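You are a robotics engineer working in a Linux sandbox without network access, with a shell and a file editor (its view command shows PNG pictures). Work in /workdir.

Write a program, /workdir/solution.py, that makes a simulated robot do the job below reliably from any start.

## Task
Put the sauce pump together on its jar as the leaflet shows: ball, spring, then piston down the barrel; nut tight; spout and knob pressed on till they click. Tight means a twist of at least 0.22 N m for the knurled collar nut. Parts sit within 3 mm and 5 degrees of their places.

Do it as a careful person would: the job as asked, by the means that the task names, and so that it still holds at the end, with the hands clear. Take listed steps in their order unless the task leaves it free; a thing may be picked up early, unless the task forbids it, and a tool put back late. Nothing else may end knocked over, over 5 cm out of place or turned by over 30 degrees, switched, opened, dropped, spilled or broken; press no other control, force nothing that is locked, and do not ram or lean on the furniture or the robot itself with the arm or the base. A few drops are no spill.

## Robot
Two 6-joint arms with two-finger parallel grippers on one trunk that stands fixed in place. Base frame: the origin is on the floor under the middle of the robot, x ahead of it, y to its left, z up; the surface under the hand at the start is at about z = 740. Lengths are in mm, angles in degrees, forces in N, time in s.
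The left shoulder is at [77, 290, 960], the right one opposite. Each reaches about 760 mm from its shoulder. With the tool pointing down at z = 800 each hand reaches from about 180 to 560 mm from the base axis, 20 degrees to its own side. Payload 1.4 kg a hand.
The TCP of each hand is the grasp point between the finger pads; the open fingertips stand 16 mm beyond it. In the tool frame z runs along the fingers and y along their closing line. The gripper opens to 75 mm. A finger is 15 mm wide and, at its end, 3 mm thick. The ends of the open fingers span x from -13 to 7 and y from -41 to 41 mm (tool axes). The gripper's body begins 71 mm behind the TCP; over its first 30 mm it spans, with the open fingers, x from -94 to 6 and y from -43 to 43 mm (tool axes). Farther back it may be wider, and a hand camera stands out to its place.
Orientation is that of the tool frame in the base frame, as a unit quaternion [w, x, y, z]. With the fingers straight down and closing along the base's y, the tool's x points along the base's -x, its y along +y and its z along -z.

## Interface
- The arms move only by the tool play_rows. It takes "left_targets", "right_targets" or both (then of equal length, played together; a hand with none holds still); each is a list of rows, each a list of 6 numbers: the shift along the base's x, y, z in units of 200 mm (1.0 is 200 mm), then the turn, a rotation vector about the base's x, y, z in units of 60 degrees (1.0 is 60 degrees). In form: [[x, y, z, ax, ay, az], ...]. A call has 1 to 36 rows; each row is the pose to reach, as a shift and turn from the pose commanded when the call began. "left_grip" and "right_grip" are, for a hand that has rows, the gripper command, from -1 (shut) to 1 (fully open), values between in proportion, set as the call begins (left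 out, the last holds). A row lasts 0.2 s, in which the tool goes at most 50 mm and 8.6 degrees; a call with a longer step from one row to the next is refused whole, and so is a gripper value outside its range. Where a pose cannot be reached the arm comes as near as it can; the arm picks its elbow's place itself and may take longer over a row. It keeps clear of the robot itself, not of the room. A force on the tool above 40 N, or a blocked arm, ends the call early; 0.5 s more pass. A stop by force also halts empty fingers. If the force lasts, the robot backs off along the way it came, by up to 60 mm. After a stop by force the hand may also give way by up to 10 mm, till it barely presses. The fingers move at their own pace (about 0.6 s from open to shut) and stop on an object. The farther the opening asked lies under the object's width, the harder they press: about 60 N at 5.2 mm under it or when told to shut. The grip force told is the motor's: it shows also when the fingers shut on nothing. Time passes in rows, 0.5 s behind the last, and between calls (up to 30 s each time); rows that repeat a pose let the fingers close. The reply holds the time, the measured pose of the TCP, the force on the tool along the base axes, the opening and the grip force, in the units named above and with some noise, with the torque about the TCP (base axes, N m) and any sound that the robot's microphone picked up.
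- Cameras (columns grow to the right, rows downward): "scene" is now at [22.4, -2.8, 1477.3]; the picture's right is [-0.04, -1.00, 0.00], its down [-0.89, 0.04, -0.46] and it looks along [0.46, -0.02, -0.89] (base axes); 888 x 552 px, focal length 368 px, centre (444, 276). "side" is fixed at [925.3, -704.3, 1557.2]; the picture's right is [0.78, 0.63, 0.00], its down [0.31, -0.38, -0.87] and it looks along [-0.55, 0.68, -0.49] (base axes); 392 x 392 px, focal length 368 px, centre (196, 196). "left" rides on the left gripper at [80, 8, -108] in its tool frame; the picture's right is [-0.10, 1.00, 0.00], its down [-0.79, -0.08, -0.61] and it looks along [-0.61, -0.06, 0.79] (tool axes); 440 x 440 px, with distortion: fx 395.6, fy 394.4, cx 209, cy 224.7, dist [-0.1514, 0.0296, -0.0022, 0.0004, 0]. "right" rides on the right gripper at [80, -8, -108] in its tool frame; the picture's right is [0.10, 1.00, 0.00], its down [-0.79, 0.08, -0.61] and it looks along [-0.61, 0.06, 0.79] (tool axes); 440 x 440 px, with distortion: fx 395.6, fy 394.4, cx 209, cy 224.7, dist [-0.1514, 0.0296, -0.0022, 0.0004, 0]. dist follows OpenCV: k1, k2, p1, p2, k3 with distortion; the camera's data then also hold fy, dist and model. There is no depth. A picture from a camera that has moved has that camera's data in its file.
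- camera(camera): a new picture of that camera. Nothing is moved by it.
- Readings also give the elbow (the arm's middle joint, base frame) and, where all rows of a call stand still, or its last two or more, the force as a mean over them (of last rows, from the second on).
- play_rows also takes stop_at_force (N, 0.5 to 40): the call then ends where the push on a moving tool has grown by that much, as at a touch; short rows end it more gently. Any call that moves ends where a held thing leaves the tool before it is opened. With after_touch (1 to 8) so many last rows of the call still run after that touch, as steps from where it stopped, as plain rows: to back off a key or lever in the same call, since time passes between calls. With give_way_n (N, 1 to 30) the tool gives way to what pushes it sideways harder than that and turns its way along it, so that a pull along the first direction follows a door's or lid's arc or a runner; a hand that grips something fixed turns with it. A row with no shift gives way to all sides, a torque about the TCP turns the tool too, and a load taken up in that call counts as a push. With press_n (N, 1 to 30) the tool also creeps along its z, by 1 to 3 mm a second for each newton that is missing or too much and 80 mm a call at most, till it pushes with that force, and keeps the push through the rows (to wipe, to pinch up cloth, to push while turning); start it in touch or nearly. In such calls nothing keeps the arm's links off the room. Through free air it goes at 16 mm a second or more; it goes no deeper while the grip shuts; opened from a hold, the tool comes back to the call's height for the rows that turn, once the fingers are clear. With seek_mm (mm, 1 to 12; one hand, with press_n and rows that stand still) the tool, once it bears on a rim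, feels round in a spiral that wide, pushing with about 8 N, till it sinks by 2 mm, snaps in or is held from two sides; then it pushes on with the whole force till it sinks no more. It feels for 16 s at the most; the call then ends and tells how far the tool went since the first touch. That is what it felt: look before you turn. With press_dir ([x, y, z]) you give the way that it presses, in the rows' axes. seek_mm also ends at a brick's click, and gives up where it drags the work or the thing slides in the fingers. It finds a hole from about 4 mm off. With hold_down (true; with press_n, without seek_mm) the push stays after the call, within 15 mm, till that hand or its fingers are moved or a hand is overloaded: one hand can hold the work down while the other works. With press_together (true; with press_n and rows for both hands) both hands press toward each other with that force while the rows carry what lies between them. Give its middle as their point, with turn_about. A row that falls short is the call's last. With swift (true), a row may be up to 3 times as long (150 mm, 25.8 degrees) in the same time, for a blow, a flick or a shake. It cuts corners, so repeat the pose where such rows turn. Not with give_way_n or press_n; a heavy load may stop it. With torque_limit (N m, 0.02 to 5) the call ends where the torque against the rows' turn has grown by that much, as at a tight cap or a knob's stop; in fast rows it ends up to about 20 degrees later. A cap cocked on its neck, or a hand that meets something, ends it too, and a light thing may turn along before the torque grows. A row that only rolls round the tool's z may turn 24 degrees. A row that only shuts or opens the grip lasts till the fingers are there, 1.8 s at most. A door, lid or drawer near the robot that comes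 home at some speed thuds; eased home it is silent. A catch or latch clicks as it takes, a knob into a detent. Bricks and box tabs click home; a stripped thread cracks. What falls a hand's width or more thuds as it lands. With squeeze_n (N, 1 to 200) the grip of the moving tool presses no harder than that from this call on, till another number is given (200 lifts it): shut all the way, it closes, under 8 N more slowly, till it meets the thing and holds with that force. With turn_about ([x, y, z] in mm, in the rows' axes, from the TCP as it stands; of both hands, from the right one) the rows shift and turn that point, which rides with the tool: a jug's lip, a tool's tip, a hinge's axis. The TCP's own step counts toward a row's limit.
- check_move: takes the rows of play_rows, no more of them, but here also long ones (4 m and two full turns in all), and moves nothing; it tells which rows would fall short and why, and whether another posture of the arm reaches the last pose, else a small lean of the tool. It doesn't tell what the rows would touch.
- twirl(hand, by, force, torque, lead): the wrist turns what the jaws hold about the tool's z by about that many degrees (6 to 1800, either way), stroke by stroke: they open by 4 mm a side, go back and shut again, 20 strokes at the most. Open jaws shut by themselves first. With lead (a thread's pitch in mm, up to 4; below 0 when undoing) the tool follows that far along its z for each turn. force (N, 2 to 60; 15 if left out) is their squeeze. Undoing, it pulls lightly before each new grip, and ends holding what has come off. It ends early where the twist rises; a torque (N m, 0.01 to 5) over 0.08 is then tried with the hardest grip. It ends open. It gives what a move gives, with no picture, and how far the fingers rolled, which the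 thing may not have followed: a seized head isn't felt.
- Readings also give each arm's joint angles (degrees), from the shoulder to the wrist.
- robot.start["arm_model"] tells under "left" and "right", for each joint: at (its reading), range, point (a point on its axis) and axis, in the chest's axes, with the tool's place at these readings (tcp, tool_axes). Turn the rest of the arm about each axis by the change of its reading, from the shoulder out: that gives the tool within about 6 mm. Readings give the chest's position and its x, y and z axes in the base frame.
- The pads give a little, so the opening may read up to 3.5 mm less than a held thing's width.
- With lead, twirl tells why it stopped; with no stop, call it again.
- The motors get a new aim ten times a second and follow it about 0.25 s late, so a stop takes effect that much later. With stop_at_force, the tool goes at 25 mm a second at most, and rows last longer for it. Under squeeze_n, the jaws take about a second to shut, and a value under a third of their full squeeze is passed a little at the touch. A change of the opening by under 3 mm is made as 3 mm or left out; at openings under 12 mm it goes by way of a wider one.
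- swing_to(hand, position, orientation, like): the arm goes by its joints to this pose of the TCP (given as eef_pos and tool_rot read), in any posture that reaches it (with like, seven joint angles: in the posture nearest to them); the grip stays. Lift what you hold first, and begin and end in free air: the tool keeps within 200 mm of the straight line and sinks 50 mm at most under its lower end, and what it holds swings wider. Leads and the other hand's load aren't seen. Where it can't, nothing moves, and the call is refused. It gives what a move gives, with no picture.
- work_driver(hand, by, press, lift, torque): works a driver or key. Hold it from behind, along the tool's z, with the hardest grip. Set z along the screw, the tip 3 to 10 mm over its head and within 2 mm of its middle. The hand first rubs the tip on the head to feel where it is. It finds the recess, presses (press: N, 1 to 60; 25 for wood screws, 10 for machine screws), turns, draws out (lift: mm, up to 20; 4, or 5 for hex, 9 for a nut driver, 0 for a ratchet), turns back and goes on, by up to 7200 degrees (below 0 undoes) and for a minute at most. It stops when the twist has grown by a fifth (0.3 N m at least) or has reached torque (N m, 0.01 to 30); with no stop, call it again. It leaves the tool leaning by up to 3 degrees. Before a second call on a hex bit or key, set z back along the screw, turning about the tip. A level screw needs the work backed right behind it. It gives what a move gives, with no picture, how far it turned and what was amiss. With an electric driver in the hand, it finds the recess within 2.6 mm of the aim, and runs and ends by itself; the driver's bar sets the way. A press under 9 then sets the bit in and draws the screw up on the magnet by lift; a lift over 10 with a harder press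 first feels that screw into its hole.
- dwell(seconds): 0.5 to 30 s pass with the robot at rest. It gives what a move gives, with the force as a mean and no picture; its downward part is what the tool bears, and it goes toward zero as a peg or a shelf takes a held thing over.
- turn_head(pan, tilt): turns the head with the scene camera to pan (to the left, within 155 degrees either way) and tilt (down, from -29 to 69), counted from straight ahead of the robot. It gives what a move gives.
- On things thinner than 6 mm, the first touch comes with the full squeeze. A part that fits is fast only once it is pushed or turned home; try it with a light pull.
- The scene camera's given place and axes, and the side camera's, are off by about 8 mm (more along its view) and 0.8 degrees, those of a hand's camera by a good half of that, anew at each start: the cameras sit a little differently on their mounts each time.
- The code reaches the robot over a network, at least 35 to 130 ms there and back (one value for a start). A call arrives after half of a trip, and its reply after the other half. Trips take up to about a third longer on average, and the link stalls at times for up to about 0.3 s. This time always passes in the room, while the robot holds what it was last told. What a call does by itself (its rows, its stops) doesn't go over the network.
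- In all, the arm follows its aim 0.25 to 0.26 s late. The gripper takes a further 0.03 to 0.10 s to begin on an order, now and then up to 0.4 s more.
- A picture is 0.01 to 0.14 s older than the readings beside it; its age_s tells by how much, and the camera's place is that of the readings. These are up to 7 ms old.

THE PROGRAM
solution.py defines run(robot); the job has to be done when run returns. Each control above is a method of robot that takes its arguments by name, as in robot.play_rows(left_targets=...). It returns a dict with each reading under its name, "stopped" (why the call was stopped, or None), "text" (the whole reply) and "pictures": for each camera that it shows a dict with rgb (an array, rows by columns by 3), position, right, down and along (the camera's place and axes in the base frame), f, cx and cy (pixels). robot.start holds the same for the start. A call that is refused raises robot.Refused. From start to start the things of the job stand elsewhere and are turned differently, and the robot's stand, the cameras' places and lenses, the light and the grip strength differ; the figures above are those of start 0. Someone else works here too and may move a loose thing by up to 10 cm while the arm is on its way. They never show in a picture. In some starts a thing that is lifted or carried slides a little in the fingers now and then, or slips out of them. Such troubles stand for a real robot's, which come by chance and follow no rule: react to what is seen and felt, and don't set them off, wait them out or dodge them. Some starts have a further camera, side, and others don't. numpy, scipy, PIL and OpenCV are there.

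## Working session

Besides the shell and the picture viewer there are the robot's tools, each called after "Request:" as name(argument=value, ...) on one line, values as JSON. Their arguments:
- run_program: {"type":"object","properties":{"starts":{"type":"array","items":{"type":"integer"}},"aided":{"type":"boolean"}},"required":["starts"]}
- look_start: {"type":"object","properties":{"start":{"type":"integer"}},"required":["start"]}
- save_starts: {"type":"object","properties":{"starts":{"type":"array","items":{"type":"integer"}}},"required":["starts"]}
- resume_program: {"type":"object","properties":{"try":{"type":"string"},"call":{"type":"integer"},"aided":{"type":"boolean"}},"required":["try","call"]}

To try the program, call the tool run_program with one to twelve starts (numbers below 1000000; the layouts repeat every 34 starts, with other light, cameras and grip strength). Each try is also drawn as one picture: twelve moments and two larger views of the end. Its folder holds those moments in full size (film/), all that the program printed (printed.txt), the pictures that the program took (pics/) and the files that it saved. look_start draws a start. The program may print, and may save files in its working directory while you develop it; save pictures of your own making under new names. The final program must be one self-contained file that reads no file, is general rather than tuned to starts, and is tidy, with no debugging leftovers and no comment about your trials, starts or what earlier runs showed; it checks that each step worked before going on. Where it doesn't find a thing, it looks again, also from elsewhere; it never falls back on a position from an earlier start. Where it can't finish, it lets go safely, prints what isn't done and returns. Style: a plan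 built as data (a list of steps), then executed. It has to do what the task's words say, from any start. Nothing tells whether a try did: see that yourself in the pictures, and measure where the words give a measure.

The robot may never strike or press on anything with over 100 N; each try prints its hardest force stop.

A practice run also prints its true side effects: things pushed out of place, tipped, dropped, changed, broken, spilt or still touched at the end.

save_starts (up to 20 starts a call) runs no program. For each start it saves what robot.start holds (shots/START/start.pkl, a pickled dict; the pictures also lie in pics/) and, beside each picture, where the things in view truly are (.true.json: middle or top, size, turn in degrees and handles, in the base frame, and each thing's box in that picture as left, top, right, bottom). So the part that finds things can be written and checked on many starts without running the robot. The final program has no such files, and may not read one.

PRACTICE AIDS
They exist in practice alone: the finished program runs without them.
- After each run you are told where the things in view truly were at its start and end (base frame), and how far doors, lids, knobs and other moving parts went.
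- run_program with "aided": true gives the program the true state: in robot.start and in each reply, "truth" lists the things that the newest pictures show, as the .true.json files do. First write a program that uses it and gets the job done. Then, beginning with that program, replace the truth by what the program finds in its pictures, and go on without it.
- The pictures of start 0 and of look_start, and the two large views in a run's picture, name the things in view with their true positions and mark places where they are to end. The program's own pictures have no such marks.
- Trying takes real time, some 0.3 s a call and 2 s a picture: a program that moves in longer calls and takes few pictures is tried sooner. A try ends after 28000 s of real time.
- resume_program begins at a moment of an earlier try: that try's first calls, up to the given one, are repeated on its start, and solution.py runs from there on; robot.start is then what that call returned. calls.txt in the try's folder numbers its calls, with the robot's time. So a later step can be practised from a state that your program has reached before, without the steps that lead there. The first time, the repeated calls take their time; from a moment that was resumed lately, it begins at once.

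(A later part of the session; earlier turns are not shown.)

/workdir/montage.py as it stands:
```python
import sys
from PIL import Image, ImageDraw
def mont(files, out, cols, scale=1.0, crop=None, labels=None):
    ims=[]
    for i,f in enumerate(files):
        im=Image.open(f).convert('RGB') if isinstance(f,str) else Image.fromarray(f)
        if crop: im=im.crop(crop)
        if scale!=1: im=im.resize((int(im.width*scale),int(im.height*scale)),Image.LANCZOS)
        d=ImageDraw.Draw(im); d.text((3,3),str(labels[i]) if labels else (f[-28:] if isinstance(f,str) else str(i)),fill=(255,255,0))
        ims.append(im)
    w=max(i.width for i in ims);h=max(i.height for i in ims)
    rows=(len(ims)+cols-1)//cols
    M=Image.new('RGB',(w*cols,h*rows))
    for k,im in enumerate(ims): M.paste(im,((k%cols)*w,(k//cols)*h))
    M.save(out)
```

View /workdir/v/sc0.png

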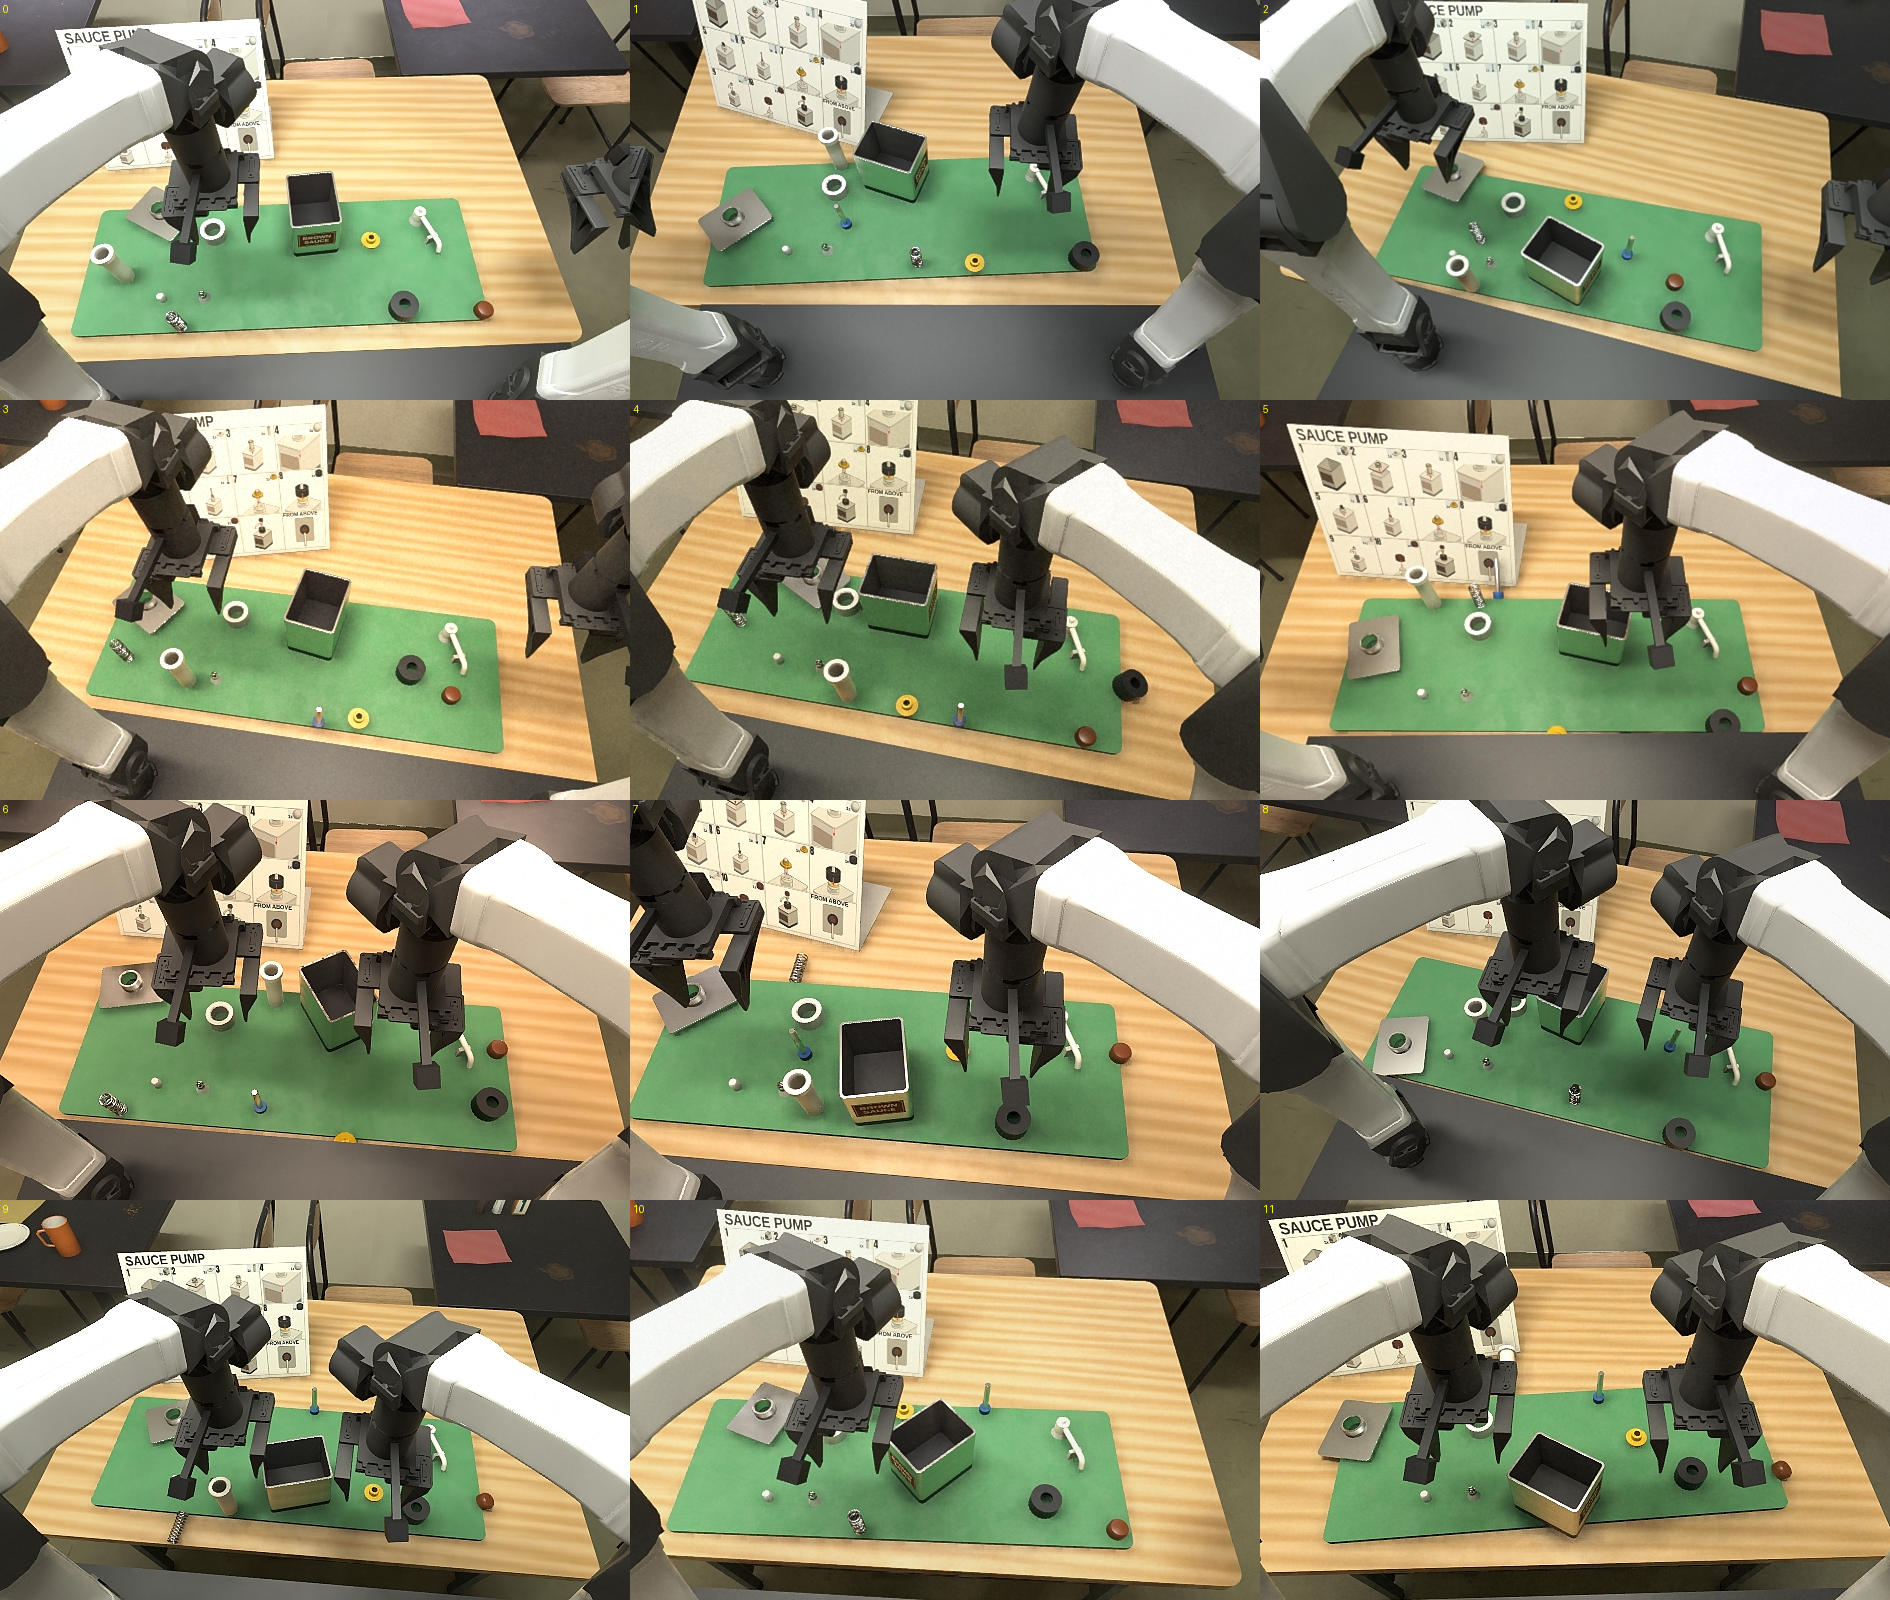

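View /workdir/v/sc1.png

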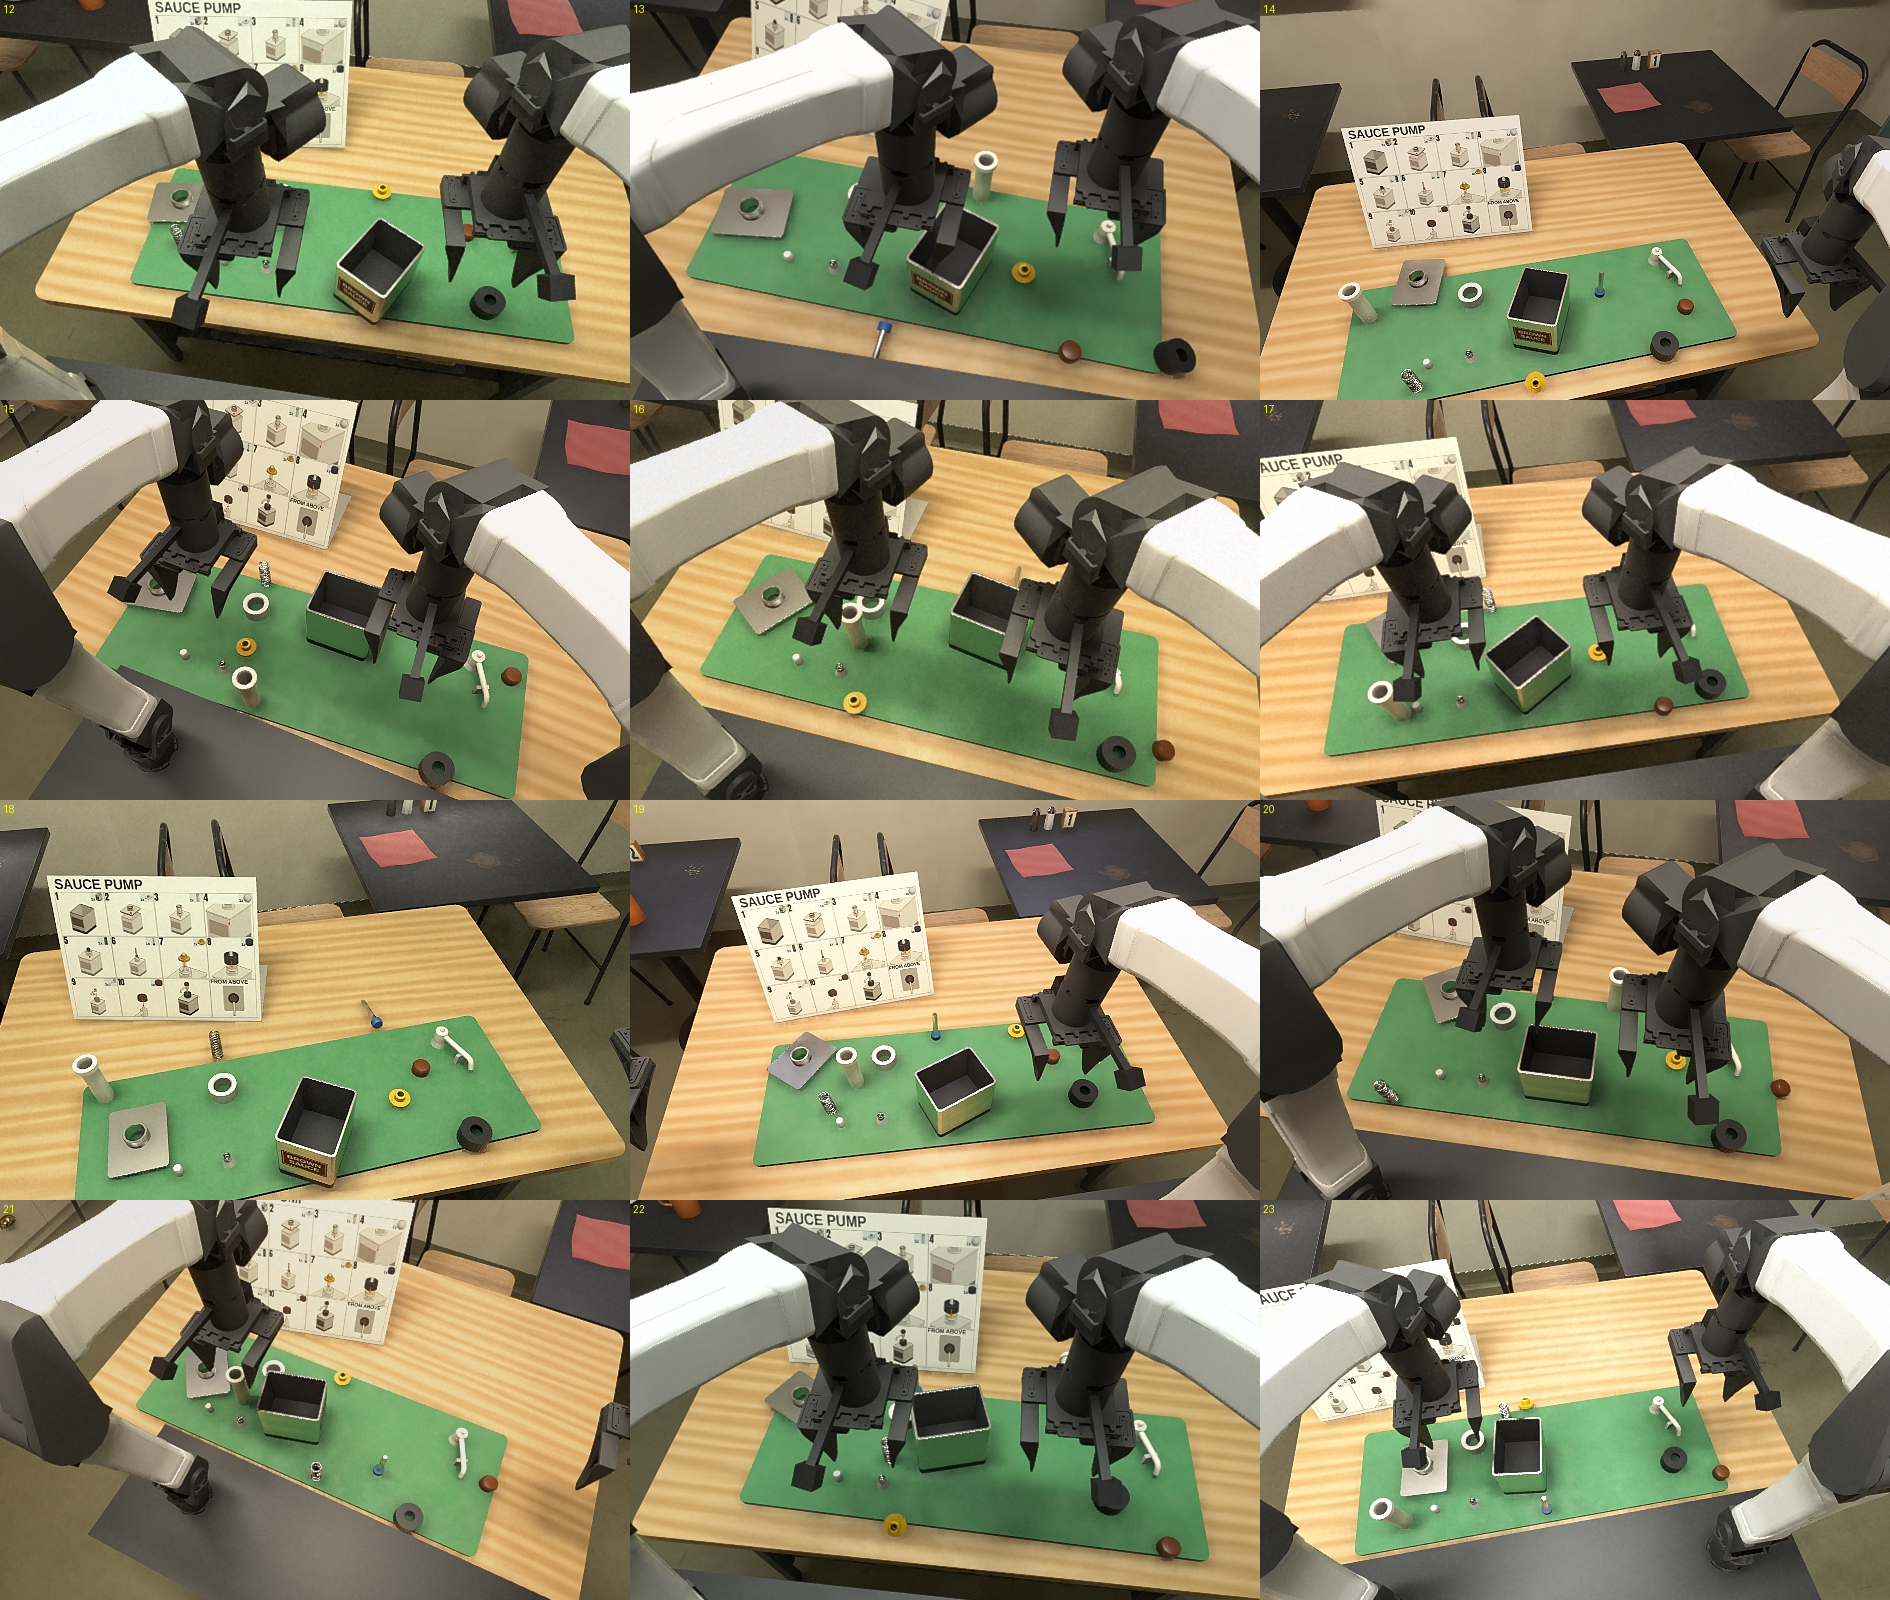

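View /workdir/v/sc2.png

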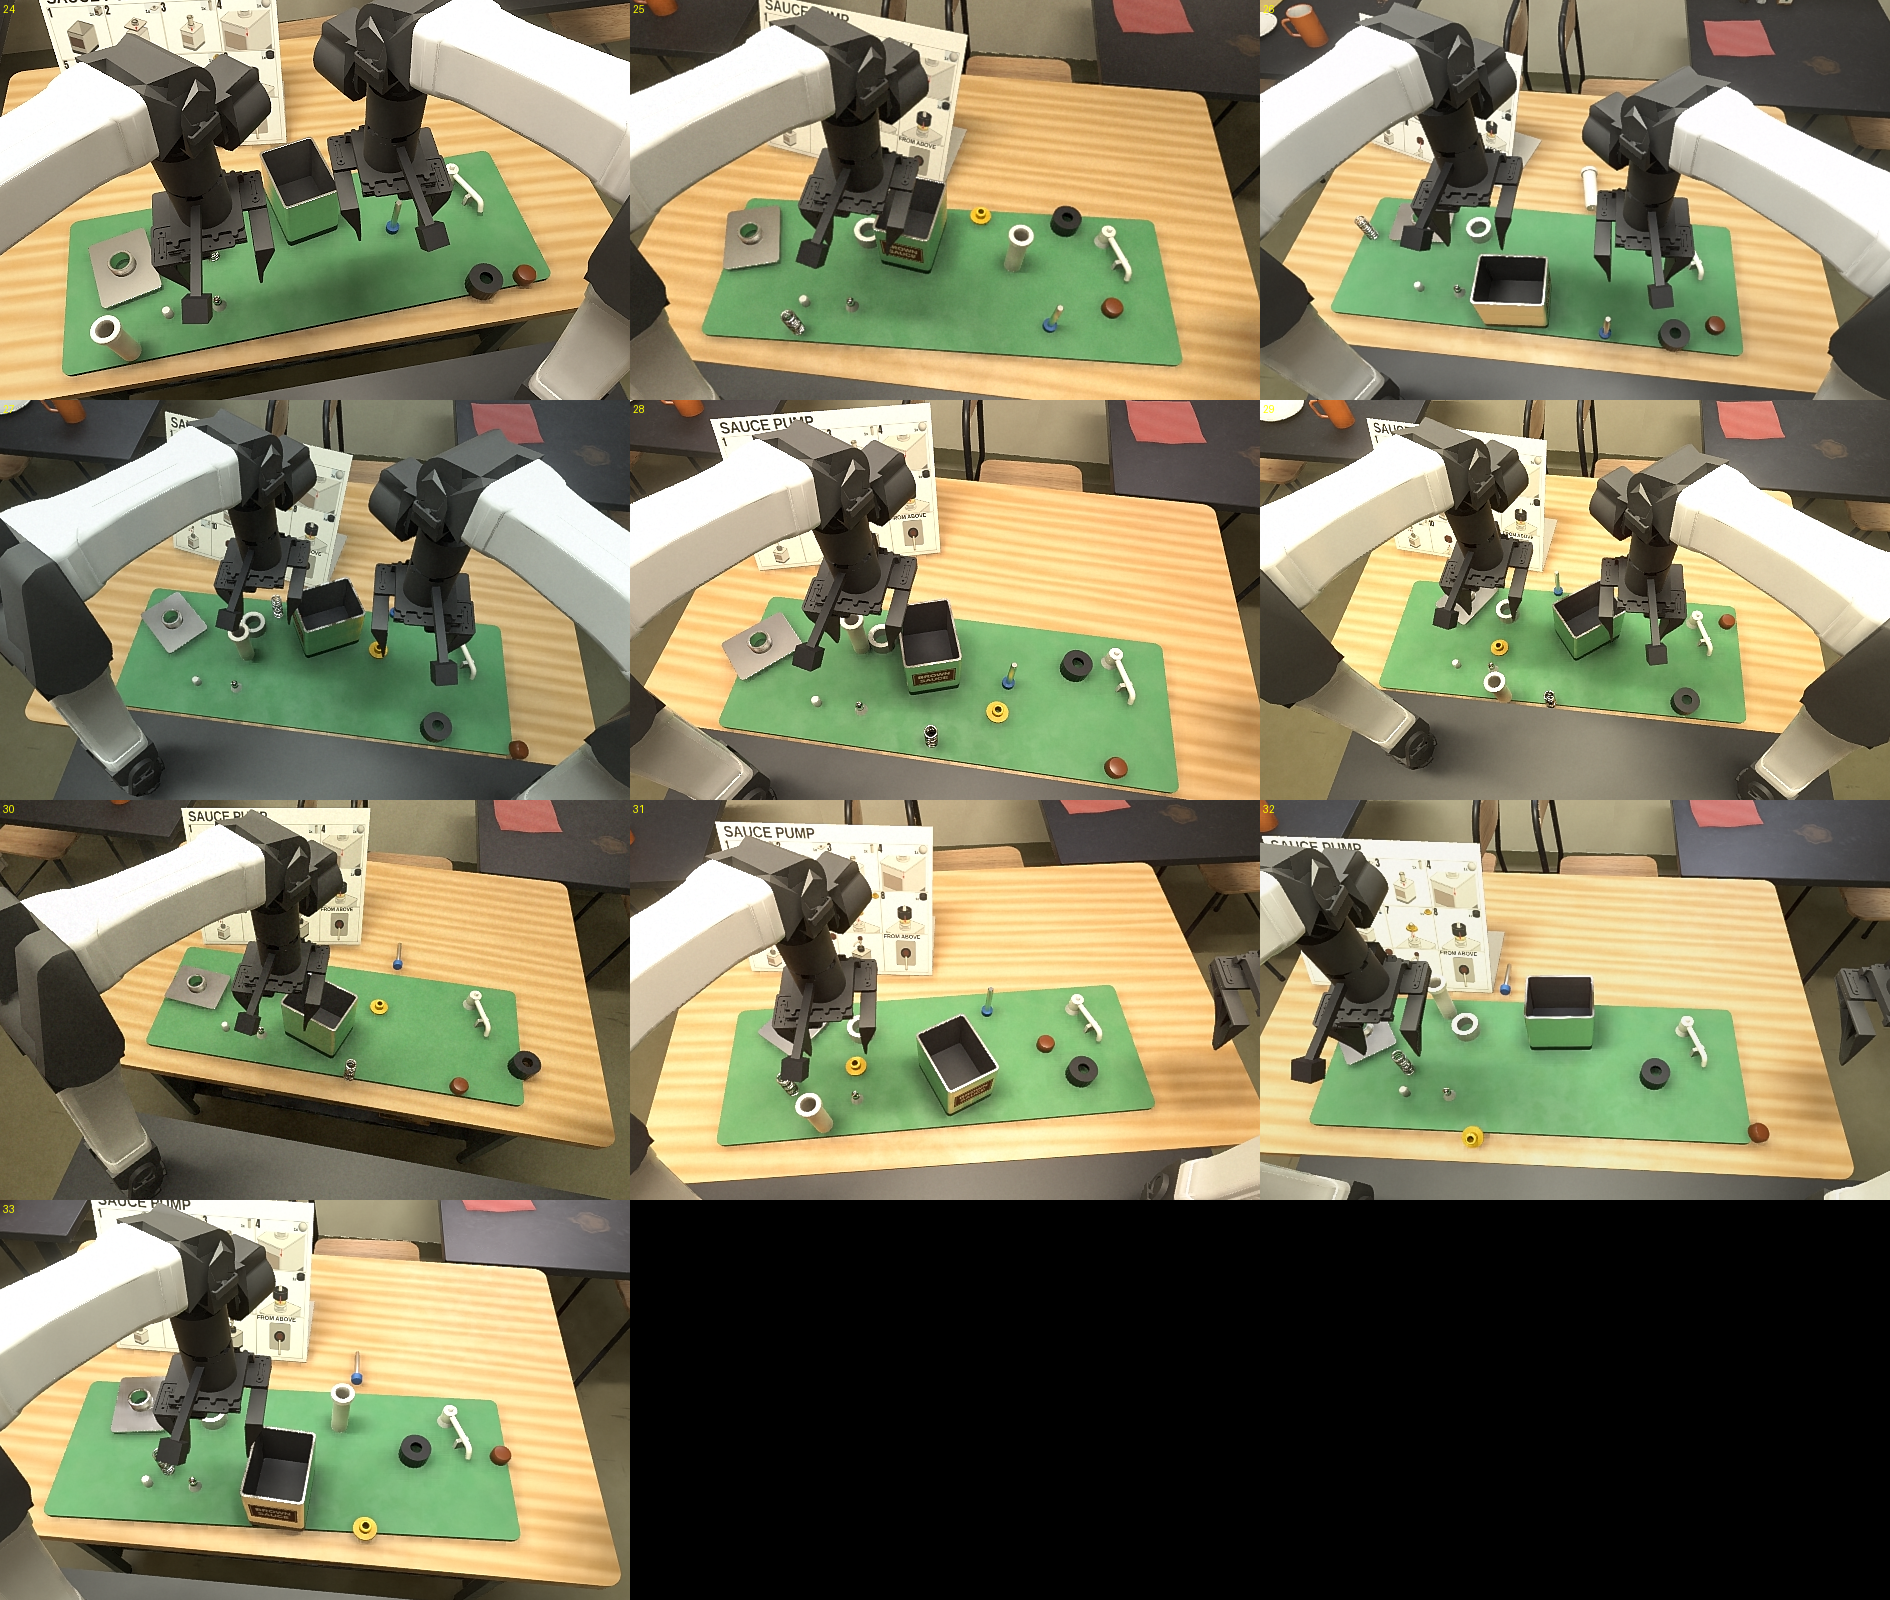

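```bash
cd /workdir; cat > tr.py <<'E'
import json,pickle,glob
import numpy as np
SH={'sauce pump jar':'jar','pump lid':'lid','pump barrel':'barrel','steel valve ball':'ball','pump spring':'spring','pump piston':'piston','yellow guide bush':'bush','knurled collar nut':'nut','pump spout':'spout','brown pump knob':'knob','green pump board':'board','sauce pump leaflet':'leaflet'}
def truth(i):
    T={}
    for f in glob.glob(f'/workdir/shots/{i}/pics/*.true.json'):
        for t in json.load(open(f))['things']: T[SH.get(t['name'],t['name'])]=t
    return T
E
python3 - <<'E'
from tr import *
names=['jar','lid','barrel','ball','spring','piston','bush','nut','spout','knob','board']
print('   ',' '.join(f'{n:>14}' for n in names))
for i in range(34):
    T=truth(i)
    s=''
    for n in names:
        if n in T:
            t=T[n]; s+=f" {t['centre'][0]:4.0f},{t['centre'][1]:4.0f},{t['yaw']:4.0f}" if n in('jar','lid','spout','board') else f" {t['centre'][0]:4.0f},{t['centre'][1]:4.0f},{t['foot_top_z'][0]:3.0f}"+('T' if t['tilt'] else ' ')
        else: s+=' '*15
    print(f'{i:2d}',s,[k for k in T if k not in names+['leaflet']])
for n in names: print(n,set(tuple(truth(i)[n]['size'])+(truth(i)[n]['tilt'],)+tuple(truth(i)[n]['foot_top_z']) for i in range(34) if n in truth(i)))
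E
```

```text
               jar            lid         barrel           ball         spring         piston           bush            nut          spout           knob          board
 0   465, -15, -85  518, 331, 149  362, 383,750   308, 215,765   249, 255,750   512, 127,750   426,-142,750   269,-189,750   440,-269, -70  257,-352,750   389,  55, -90 []
 1   494, 118, -20  382, 474,  40  531, 254,750   309, 260,765   280,  64,750   371, 225,750   278, -59,750   291,-289,750   462,-218, -67  510,-284,750   397, 104, -87 []
 2   298, 121, -17  478, 456, -99  220, 304,750   278, 283,765   328, 328,750   373,  -1,750   475, 149,750   257,-120,750   431,-195, -67  335,-111,750   365, 127, -87 []
 3   432,  63,  80  440, 449, -30  273, 308,750   286, 253,765   307, 450,750   224,  31,750   242, -45,750   358,-139,750   417,-231, -70  318,-225,750   366,  94, -90 []
 4   465, 185,   0  510, 396, 153  267, 243,750   310, 312,765   377, 509,750   255,  28,750   264, 128,750   385,-278,739T  450,-170, -69  269,-201,750   393, 154, -89 []
 5   389, -39, 166  374, 419, 102  481, 312,750   266, 215,765   480, 210,750   531, 171,737T  181,  36,735T  198,-275,750   391,-271, -71  280,-342,750   344,  54, -91 []
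 6   441,  -7, 121  482, 423,  12  469, 118,750   267, 234,765   213, 375,750   238, 119,750   183, -39,731T  274,-296,750   396,-251, -70  391,-326,750   347,  74, -90 []
 7   335, 143, -79  485, 526,-140  288, 251,750   315, 310,765   577, 349,737T  386, 290,750   414,  19,750   288, -80,750   446,-174, -70  434,-269,750   395, 150, -90 []
 8   430, 118,  77  260, 450, 108  336, 288,750   265, 260,765   237,  65,750   400,-102,750   509,-134,731T  216,-144,750   396,-224, -70  371,-304,750   345, 100, -90 []
 9   385,  69,  15  538, 381,-155  323, 206,750   376, 251,765   274, 306,737T  596,  49,750   382, -97,750   346,-181,750   500,-235, -71  383,-336,737T  454,  90, -91 []
10   437,  51,-137  544, 403,  71  552, 197,750   355, 264,765   303, 171,750   580, -51,750   563, 117,750   369,-161,750   494,-218, -69  326,-289,750   438, 105, -89 []
11   356,   7, -31  516, 405, -99  666, 113,730T  370, 161,765   541, 267,750   586, -82,750   485,-151,750   398,-243,750   528,-315, -67  407,-424,740T  459,   6, -87 []
12   405, -50,-121  543, 369,-173  522, 146,750   415, 160,765   440, 337,750   635,-224,750   636, -52,750   395,-261,750   546,-324, -70  555,-233,750   495,   0, -90 []
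13   357,  45,-112  421, 435,-174  536,  13,750   335, 254,765   540, 204,750   205, 146,726T  377, -82,750   264,-337,738T  441,-237, -73  246,-168,750   407,  90, -93 []
14   461, -50,-113  636, 221,-100  559, 327,750   415, 110,765   374, 217,750   515,-196,750   332, -15,732T  348,-292,750   546,-374, -70  435,-379,750                 []
15   430, 116, 180  376, 522,-169  221, 226,750   260, 306,765   483, 318,750   471, -68,750   317, 285,750   221,-133,750   419,-169, -67  457,-230,750   349, 151, -87 []
16   450,  18, 169  427, 454,-126  379, 257,750   312, 270,765   513, 292,750   601, -14,729T  257, 223,750   274,-235,750   440,-215, -70  305,-320,738T  391, 110, -90 []
17   397,  14,  35  553, 293, 120  357, 275,750   365, 160,765   591,  92,750   579,-170,750   436,-128,750   326,-337,750   496,-324, -70  297,-235,750   445,   0, -90 []
18   403, -87,-120  478, 227, -87  587, 295,750   405,  71,765   681,  78,740T  712,-271,732T  473,-263,750   370,-370,750   559,-406, -67  535,-328,750                 []
19   401, -82,  22  568, 252,-129  491, 127,750   390,  75,765   429, 182,750   594, -67,750   577,-264,750   382,-362,750   506,-413, -72  491,-329,750   465, -87, -92 []
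20   342,  60, 180  513, 328, -58  534, -33,750   315, 210,765   257, 375,750   535, 115,750   413,-169,750   265,-266,750   446,-274, -70  382,-380,737T  395,  50, -90 []
21   326, 228,  14  351, 484, -55  325, 364,750   268, 341,765   223, 126,750   293,   7,750   478, 174,750   219, -86,750   401,-143, -70  365,-221,750   349, 181, -90 []
22   473,  42,  16  552, 354, 149  670,-193,730T  380, 156,765   432, 152,750   599, 123,750   297, 120,731T  386,-258,750   495,-332, -72  306,-350,750   455,  -6, -92 []
23   338,  47,  83  377, 276,  87  256, 321,750   270, 169,765   475,  74,750   227,  11,750   514,  23,734T  288,-298,750   400,-316, -70  240,-400,750   350,   9, -90 []
24   515, -68, 103  447, 260, 104  289, 246,750   348, 100,765   446, 104,750   444,-227,750   560,-253,750   305,-351,750   496,-379, -68  308,-429,750   433, -57, -88 []
25   466, 106, -98  435, 422, -73  434, -87,750   316, 198,765   262, 283,750   317,-156,750   536, -18,750   538,-188,750   469,-279, -67  363,-268,750   403,  42, -87 []
26   305, 153,   4  480, 408,-177  616,  29,726T  318, 281,765   437, 515,750   259, -28,750   536, -92,750   265,-160,750   444,-204, -71  296,-244,750   396, 121, -91 []
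27   425,  34,-154  402, 387, 138  344, 202,750   265, 210,765   459, 151,750   493,-121,750   390, -88,750   228,-211,750   396,-274, -70  207,-379,738T  345,  50, -90 []
28   383,  98, -72  368, 440,  45  395, 240,750   265, 210,765   223,  68,750   357, -61,750   294, -45,750   409,-189,750   396,-274, -70  222,-260,750   345,  50, -90 []
29   386,  19,  38  452, 335,  60  203, 188,750   268, 230,765   200,  82,750   495, 105,750   320, 223,750   233,-211,750   403,-253, -69  451,-320,750   349,  71, -89 []
30   450,  83, 159  514, 395,  -6  529, 247,750   415, 210,765   346,  -1,750   712, -81,729T  533, -46,750   433,-367,750   546,-274, -70  363,-233,750   495,  50, -90 []
31   356, -47, -66  506, 276,  51  278, 206,750   327, 147,765   353, 272,750   510,-130,750   394, 149,750   348,-298,750   467,-335, -69  420,-241,750   410, -11, -89 []
32   476,  50,-177  449, 468, 124  505, 296,750   315, 260,765   366, 352,750   611, 184,729T  231, 200,732T  372,-141,750   446,-224, -70  265,-331,737T  395, 100, -90 []
33   352,  85, -94  519, 389, -82  507,  -7,750   353, 247,765   381, 303,750   665, -36,732T  297, -64,750   455,-151,750   501,-233, -68  466,-315,750   439,  90, -88 []
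jar {(100.0, 130.0, 120.0, 0, 750.0, 870.0)}
lid {(104.0, 134.0, 32.0, 0, 750.0, 782.0)}
barrel {(42.0, 42.0, 110.0, 87, 730.0, 786.0), (42.0, 42.0, 110.0, 0, 750.0, 860.0), (42.0, 42.0, 110.0, 87, 726.0, 791.0)}
ball {(15.0, 15.0, 15.0, 0, 765.0, 780.0)}
spring {(23.0, 22.0, 64.0, 0, 750.0, 814.0), (23.0, 22.0, 64.0, 90, 737.0, 766.0), (23.0, 22.0, 64.0, 90, 740.0, 762.0)}
piston {(24.0, 24.0, 87.0, 0, 750.0, 837.0), (24.0, 24.0, 87.0, 95, 729.0, 769.0), (24.0, 24.0, 87.0, 97, 726.0, 770.0), (24.0, 24.0, 87.0, 49, 737.0, 816.0), (24.0, 24.0, 87.0, 95, 732.0, 767.0)}
bush {(41.0, 41.0, 24.0, 31, 734.0, 777.0), (41.0, 41.0, 24.0, 32, 732.0, 779.0), (41.0, 41.0, 24.0, 31, 731.0, 780.0), (41.0, 41.0, 24.0, 36, 731.0, 782.0), (41.0, 41.0, 24.0, 32, 735.0, 777.0), (41.0, 41.0, 24.0, 0, 750.0, 774.0), (41.0, 41.0, 24.0, 33, 732.0, 780.0), (41.0, 41.0, 24.0, 31, 731.0, 781.0)}
nut {(56.0, 56.0, 31.0, 0, 750.0, 781.0), (56.0, 56.0, 31.0, 16, 739.0, 786.0), (56.0, 56.0, 31.0, 16, 738.0, 787.0)}
spout {(26.0, 110.0, 40.0, 0, 758.0, 799.0)}
knob {(36.0, 36.0, 20.0, 0, 750.0, 771.0), (36.0, 36.0, 20.0, 27, 738.0, 776.0), (36.0, 36.0, 20.0, 31, 740.0, 776.0), (36.0, 36.0, 20.0, 24, 738.0, 775.0), (36.0, 36.0, 20.0, 23, 737.0, 775.0), (36.0, 36.0, 20.0, 0, 750.0, 770.0), (36.0, 36.0, 20.0, 25, 737.0, 776.0), (36.0, 36.0, 20.0, 31, 737.0, 779.0)}
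board {(840.0, 300.0, 38.0, 0, 740.0, 778.0)}
```

```bash
cd /workdir; mkdir -p dev; cat > dev/base.py <<'E'
import numpy as np, cv2, pickle, time
from scipy.spatial.transform import Rotation as Rot
np.set_printoptions(precision=2,suppress=True,linewidth=170)
DOWN=np.array([[-1.,0,0],[0,1,0],[0,0,-1]])
def rv(v): return Rot.from_rotvec(np.radians(np.asarray(v,float))).as_matrix()
def tov(R): return np.degrees(Rot.from_matrix(R).as_rotvec())
def q2R(q): return Rot.from_quat([q[1],q[2],q[3],q[0]]).as_matrix()
def R2q(R):
    q=Rot.from_matrix(R).as_quat(); return [float(q[3]),float(q[0]),float(q[1]),float(q[2])]
class B:
    def __init__(s,robot):
        s.robot=robot; s.r=robot.start; s.log=[]; s.n=0
        s.cmd={h:s.pose(h) for h in('left','right')}
    def pose(s,h): return np.array(s.r[h+'_eef_pos'],float),q2R(s.r[h+'_tool_rot'])
    def call(s,name,**k):
        t=time.time(); r=getattr(s.robot,name)(**k)
        if name not in('check_move',):
            s.r={**s.r,**r}
        s.log.append((name,k,r)); s.dt=time.time()-t
        return r
    def go(s,h,p,R=None,step=40,astep=8,hold=0,grip=None,**k):
        p0,R0=s.cmd[h]; p=np.array(p,float); R=R0 if R is None else R
        d=p-p0; w=tov(R@R0.T)
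        n=int(max(1,np.ceil(np.linalg.norm(d)/step),np.ceil(np.linalg.norm(w)/astep)))
        rows=[list(d*i/n/200)+list(w*i/n/60) for i in range(1,n+1)]; rows+= [rows[-1]]*hold
        rows=[[float(x) for x in r] for r in rows]
        k[h+'_targets']=rows
        if grip is not None: k[h+'_grip']=grip
        r=s.call('play_rows',**k); s.cmd[h]=(p,R)
        return r
    def show(s,h,tag=''):
        p,R=s.pose(h); c,Rc=s.cmd[h]; r=s.r
        print(tag,'t',r['time_s'],'p',p,'err',p-c,'rot',tov(R@Rc.T),'F',r[h+'_ft_force'],'gap',r[h+'_finger_gap'],r[h+'_finger_force'],'q',r[h+'_joint angles'],r['stopped'],'%.1fs'%s.dt)
    def pic(s,c):
        r=s.call('camera',camera=c); return r['pictures'][c]
    def save(s,name='log.pkl'):
        pickle.dump((s.robot.start,s.log),open(name,'wb'))
E
cat > dev/p1.py <<'E'
def run(robot):
    b=B(robot)
    print([k for k in robot.start.keys()])
    print([a for a in dir(robot) if not a.startswith('_')])
    T={t['name']:t for t in robot.start['truth']}
    L=T['sauce pump leaflet']; print(L)
    c=np.array(L['centre']); yaw=L['yaw']+90
    Rz=rv([0,0,yaw]); R=Rz@rv([0,-35,0])@DOWN
    r=b.go('left',[330,300,1020]); print(r['text']); print(r.keys(), r['pictures'].keys())
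    for dy in (105,0,-105):
      for dz in (95,20,-55):
        p=c+Rz@np.array([-150+dz*0.45,dy,dz+45])
        b.go('left',p,R,hold=2); b.show('left'); r=b.call('camera',camera='left'); print(b.dt)
    print(r['text'])
    b.save()
E
cat dev/base.py dev/p1.py > solution.py
```

```text
(no output)
```

Request:
run_program(starts=[18], aided=true)

```text
start 18: the program crashed; ended at 0 s after 0 calls; force stops 0; side effects: none; picture: runs/003_start18/film.png
truly, at the start (base frame, mm): sauce pump jar middle [403.0, -87.0, 810.0], turned -120.0 degrees; pump lid middle [478.0, 227.0, 766.0], turned -87.0 degrees; pump barrel middle [587.0, 295.0, 805.0], turned -118.0 degrees; steel valve ball middle [405.0, 71.0, 772.0], turned -87.0 degrees; pump spring middle [681.0, 78.0, 751.0], turned -86.0 degrees; pump piston middle [712.0, -271.0, 749.0], turned 76.0 degrees; yellow guide bush middle [473.0, -263.0, 762.0], turned 151.0 degrees; knurled collar nut middle [370.0, -370.0, 765.0], turned -66.0 degrees; pump spout middle [559.0, -406.0, 779.0], turned -67.0 degrees; brown pump knob middle [535.0, -328.0, 760.0], turned 49.0 degrees
truly, at the end (base frame, mm): sauce pump jar middle [403.0, -87.0, 810.0], turned -120.0 degrees; pump lid middle [478.0, 227.0, 766.0], turned -87.0 degrees; pump barrel middle [587.0, 295.0, 805.0], turned -118.0 degrees; steel valve ball middle [405.0, 71.0, 772.0], turned -87.0 degrees; pump spring middle [681.0, 78.0, 751.0], turned -86.0 degrees; pump piston middle [712.0, -271.0, 749.0], turned 76.0 degrees; yellow guide bush middle [473.0, -263.0, 762.0], turned 151.0 degrees; knurled collar nut middle [370.0, -370.0, 765.0], turned -66.0 degrees; pump spout middle [559.0, -406.0, 779.0],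 turned -67.0 degrees; brown pump knob middle [535.0, -328.0, 760.0], turned 49.0 degrees
['stopped', 'text', 'time_s', 'left_eef_pos', 'left_tool_rot', 'left_ft_force', 'left_moment', 'left_finger_gap', 'left_finger_force', 'left_joint angles', 'left_elbow', 'right_eef_pos', 'right_tool_rot', 'right_ft_force', 'right_moment', 'right_finger_gap', 'right_finger_force', 'right_joint angles', 'right_elbow', 'chest position', 'chest axes', 'head pan, tilt', 'truth', 'pictures', 'arm_model']
['Refused', 'start']
Traceback (most recent call last):
  File "solution.py", line 43, in run
    L=T['sauce pump leaflet']; print(L)
      ~^^^^^^^^^^^^^^^^^^^^^^
KeyError: 'sauce pump leaflet'
```

```bash
cd /workdir; sed -i "s/L=T\['sauce pump leaflet'\]; print(L)/L={'centre':[709,294,873],'yaw':-75}/" dev/p1.py; cat dev/base.py dev/p1.py > solution.py; ls runs/*
```

```text
film
film.png
pics
printed.txt
solution.py
```

Request:
run_program(starts=[3], aided=true)

```text
start 3: the program ran to its end; ended at 17 s after 19 calls; force stops 0; side effects: none; picture: runs/004_start3/film.png
truly, at the start (base frame, mm): sauce pump jar middle [432.0, 63.0, 810.0], turned 80.0 degrees; pump lid middle [440.0, 449.0, 766.0], turned -30.0 degrees; pump barrel middle [273.0, 308.0, 805.0], turned 137.0 degrees; steel valve ball middle [286.0, 253.0, 772.0], turned -90.0 degrees; pump spring middle [307.0, 450.0, 782.0], turned 59.0 degrees; pump piston middle [224.0, 31.0, 793.0], turned 101.0 degrees; yellow guide bush middle [242.0, -45.0, 762.0], turned -172.0 degrees; knurled collar nut middle [358.0, -139.0, 765.0], turned 54.0 degrees; pump spout middle [417.0, -231.0, 779.0], turned -70.0 degrees; brown pump knob middle [318.0, -225.0, 760.0], turned -91.0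 degrees; green pump board middle [366.0, 94.0, 759.0], turned -90.0 degrees; sauce pump leaflet middle [709.0, 294.0, 873.0], turned -75.0 degrees
truly, at the end (base frame, mm): sauce pump jar middle [432.0, 63.0, 810.0], turned 80.0 degrees; pump lid middle [440.0, 449.0, 766.0], turned -30.0 degrees; pump barrel middle [273.0, 308.0, 805.0], turned 137.0 degrees; steel valve ball middle [286.0, 253.0, 772.0], turned -90.0 degrees; pump spring middle [307.0, 450.0, 782.0], turned 59.0 degrees; pump piston middle [224.0, 31.0, 793.0], turned 101.0 degrees; yellow guide bush middle [242.0, -45.0, 762.0], turned -172.0 degrees; knurled collar nut middle [358.0, -139.0, 765.0], turned 54.0 degrees; pump spout middle [417.0, -231.0, 779.0], turned -70.0 degrees; brown pump knob middle [318.0, -225.0, 760.0], turned -91.0 degrees; sauce pump leaflet middle [709.0, 294.0, 873.0], turned -75.0 degrees; green pump board middle [366.0, 94.0, 759.0], turned -90.0 degrees
0.7]
right_moment: [-0.05, 0.0, 0.0]
right_finger_gap: 74.9
right_finger_force: 0.1
right_joint angles: [0.1, 3.9, 0.0, 96.6, 79.5, 90.3, -0.2]
right_elbow: [98.2, -299.9, 1223.0]
left joints allow a turn about the tool's z of: [120.0, -120.0]
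chest position: [-0.0, 0.1, 960.0]
chest axes: [[1.0, 0.0, 0.0], [0.0, 1.0, 0.0], [0.0, 0.0, 1.0]]
head pan, tilt: [8.9, 63.3]
dict_keys(['stopped', 'text', 'time_s', 'left_eef_pos', 'left_tool_rot', 'left_ft_force', 'left_moment', 'left_finger_gap', 'left_finger_force', 'left_joint angles', 'left_elbow', 'right_eef_pos', 'right_tool_rot', 'right_ft_force', 'right_moment', 'right_finger_gap', 'right_finger_force', 'right_joint angles', 'right_elbow', "left joints allow a turn about the tool's z of", 'chest position', 'chest axes', 'head pan, tilt', 'truth', 'pictures']) dict_keys([])
 t 3.4 p [ 571.7  366.6 1014.3] err [-6.53 -1.06  1.3 ] rot [-0.27  0.5  -0.61] F [-3.7, -0.4, -2.0] gap 74.9 0.1 q [-6.6, 35.4, 0.0, 54.0, 56.4, 94.3, 6.6] None 1.0s
0.8903276920318604
 t 5.0 p [545.7 361.4 937.1] err [ 0.07  2.47 -0.9 ] rot [-0.28  0.36 -0.14] F [2.9, 0.8, 0.7] gap 74.9 0.1 q [-6.2, 27.2, 0.0, 84.5, 34.1, 94.7, 7.2] None 0.7s
0.7752935886383057
 t 6.7 p [512.2 351.  861.2] err [-0.83  0.81 -1.8 ] rot [-0.26  0.47 -0.24] F [2.3, -0.1, 0.7] gap 74.9 0.1 q [-5.3, 25.1, 0.0, 105.7, 15.2, 95.2, 7.9] None 0.7s
0.5344669818878174
 t 8.8 p [ 605.   268.7 1017.2] err [-0.4   2.46  4.2 ] rot [-0.31 -0.01 -0.28] F [6.2, 0.2, 2.8] gap 74.9 0.0 q [5.3, 50.3, 0.0, 27.1, 69.3, 101.1, 16.8] None 0.9s
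0.5316543579101562
 t 10.4 p [565.6 260.2 922.2] err [ -7.2    2.69 -15.8 ] rot [-0.02  2.55 -0.31] F [-2.0, 0.7, -1.6] gap 74.9 0.1 q [6.9, 34.8, 0.0, 75.1, 39.7, 102.0, 18.2] None 0.7s
0.6553664207458496
 t 12.1 p [538.9 250.1 862.5] err [-1.3   1.33 -0.5 ] rot [-0.29  0.72 -0.24] F [2.4, -0.2, 0.7] gap 74.9 0.1 q [8.6, 31.2, 0.0, 95.6, 21.1, 102.8, 19.7] None 0.7s
0.49682164192199707
 t 13.9 p [608.3 182.4 974.7] err [-24.28  17.58 -38.3 ] rot [ 0.01  1.49 -0.36] F [1.6, 0.7, 0.3] gap 74.9 0.1 q [15.0, 61.2, 0.0, 15.5, 73.5, 106.2, 25.3] None 0.8s
0.5173182487487793
 t 15.6 p [575.5 173.6 906. ] err [-24.48  17.52 -32.  ] rot [0.03 0.25 0.08] F [-8.9, 4.2, -1.1] gap 74.9 0.0 q [17.2, 40.7, 0.0, 69.6, 39.3, 107.7, 27.3] None 0.8s
0.7921140193939209
 t 17.2 p [549.5 163.8 833.6] err [-17.88  16.45 -29.4 ] rot [-0.04 -0.01  0.06] F [5.7, -0.8, 0.2] gap 74.9 0.1 q [19.3, 40.1, 0.0, 87.6, 22.1, 108.8, 29.3] None 0.7s
0.57832932472229
taken
```

```bash
cd /workdir; ls runs/*3 runs/*3/pics
```

```text
runs/004_start3:
calls.txt
film
film.png
log.pkl
pics
printed.txt
solution.py

runs/004_start3/pics:
000_left.json
000_left.png
000_right.json
000_right.png
000_scene.json
000_scene.png
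000_side.json
000_side.png
003_left.json
003_left.png
006_left.json
006_left.png
008_left.json
008_left.png
010_left.json
010_left.png
013_left.json
013_left.png
015_left.json
015_left.png
017_left.json
017_left.png
020_left.json
020_left.png
022_left.json
022_left.png
```

```bash
cd /workdir; python3 -c "
from montage import *
import glob
f=sorted(glob.glob('runs/004_start3/pics/0*_left.png'))[1:]
mont([__import__('numpy').array(Image.open(x).convert('RGB').rotate(180).crop((0,60,440,440))) for x in f],'v/a.png',3,1.4)
"; head -30 runs/004_start3/printed.txt | cut -c1-300; cat runs/004_start3/calls.txt | cut -c1-200 | head -5
```

```text
['stopped', 'text', 'time_s', 'left_eef_pos', 'left_tool_rot', 'left_ft_force', 'left_moment', 'left_finger_gap', 'left_finger_force', 'left_joint angles', 'left_elbow', 'right_eef_pos', 'right_tool_rot', 'right_ft_force', 'right_moment', 'right_finger_gap', 'right_finger_force', 'right_joint angles
['Refused', 'start']
time_s: 1.0
left_eef_pos: [328.3, 298.0, 1019.6]
left_tool_rot: [0.0, 0.0, 1.0, -0.001]
left_ft_force: [-4.7, -0.8, -3.7]
left_moment: [-0.01, -0.02, 0.05]
left_finger_gap: 74.9
left_finger_force: 0.1
left_joint angles: [0.3, 9.4, 0.0, 85.4, 85.3, 89.9, 0.4]
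left_elbow: [123.1, 300.0, 1220.0]
right_eef_pos: [305.8, -300.7, 997.4]
right_tool_rot: [0.0, -0.003, 1.0, -0.003]
right_ft_force: [-0.1, 1.2, 0.7]
right_moment: [-0.05, 0.0, 0.0]
right_finger_gap: 74.9
right_finger_force: 0.1
right_joint angles: [0.1, 3.9, 0.0, 96.6, 79.5, 90.3, -0.2]
right_elbow: [98.2, -299.9, 1223.0]
left joints allow a turn about the tool's z of: [120.0, -120.0]
chest position: [-0.0, 0.1, 960.0]
chest axes: [[1.0, 0.0, 0.0], [0.0, 1.0, 0.0], [0.0, 0.0, 1.0]]
head pan, tilt: [8.9, 63.3]
dict_keys(['stopped', 'text', 'time_s', 'left_eef_pos', 'left_tool_rot', 'left_ft_force', 'left_moment', 'left_finger_gap', 'left_finger_force', 'left_joint angles', 'left_elbow', 'right_eef_pos', 'right_tool_rot', 'right_ft_force', 'right_moment', 'right_finger_gap', 'right_finger_force', 'right_jo
 t 3.4 p [ 571.7  366.6 1014.3] err [-6.53 -1.06  1.3 ] rot [-0.27  0.5  -0.61] F [-3.7, -0.4, -2.0] gap 74.9 0.1 q [-6.6, 35.4, 0.0, 54.0, 56.4, 94.3, 6.6] None 1.0s
0.8903276920318604
 t 5.0 p [545.7 361.4 937.1] err [ 0.07  2.47 -0.9 ] rot [-0.28  0.36 -0.14] F [2.9, 0.8, 0.7] gap 74.9 0.1 q [-6.2, 27.2, 0.0, 84.5, 34.1, 94.7, 7.2] None 0.7s
0.7752935886383057
 t 6.7 p [512.2 351.  861.2] err [-0.83  0.81 -1.8 ] rot [-0.26  0.47 -0.24] F [2.3, -0.1, 0.7] gap 74.9 0.1 q [-5.3, 25.1, 0.0, 105.7, 15.2, 95.2, 7.9] None 0.7s
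0.5344669818878174
1 1.0 s play_rows
2 3.4 s play_rows
3 3.5 s camera
4 5.0 s play_rows
5 5.1 s camera
```

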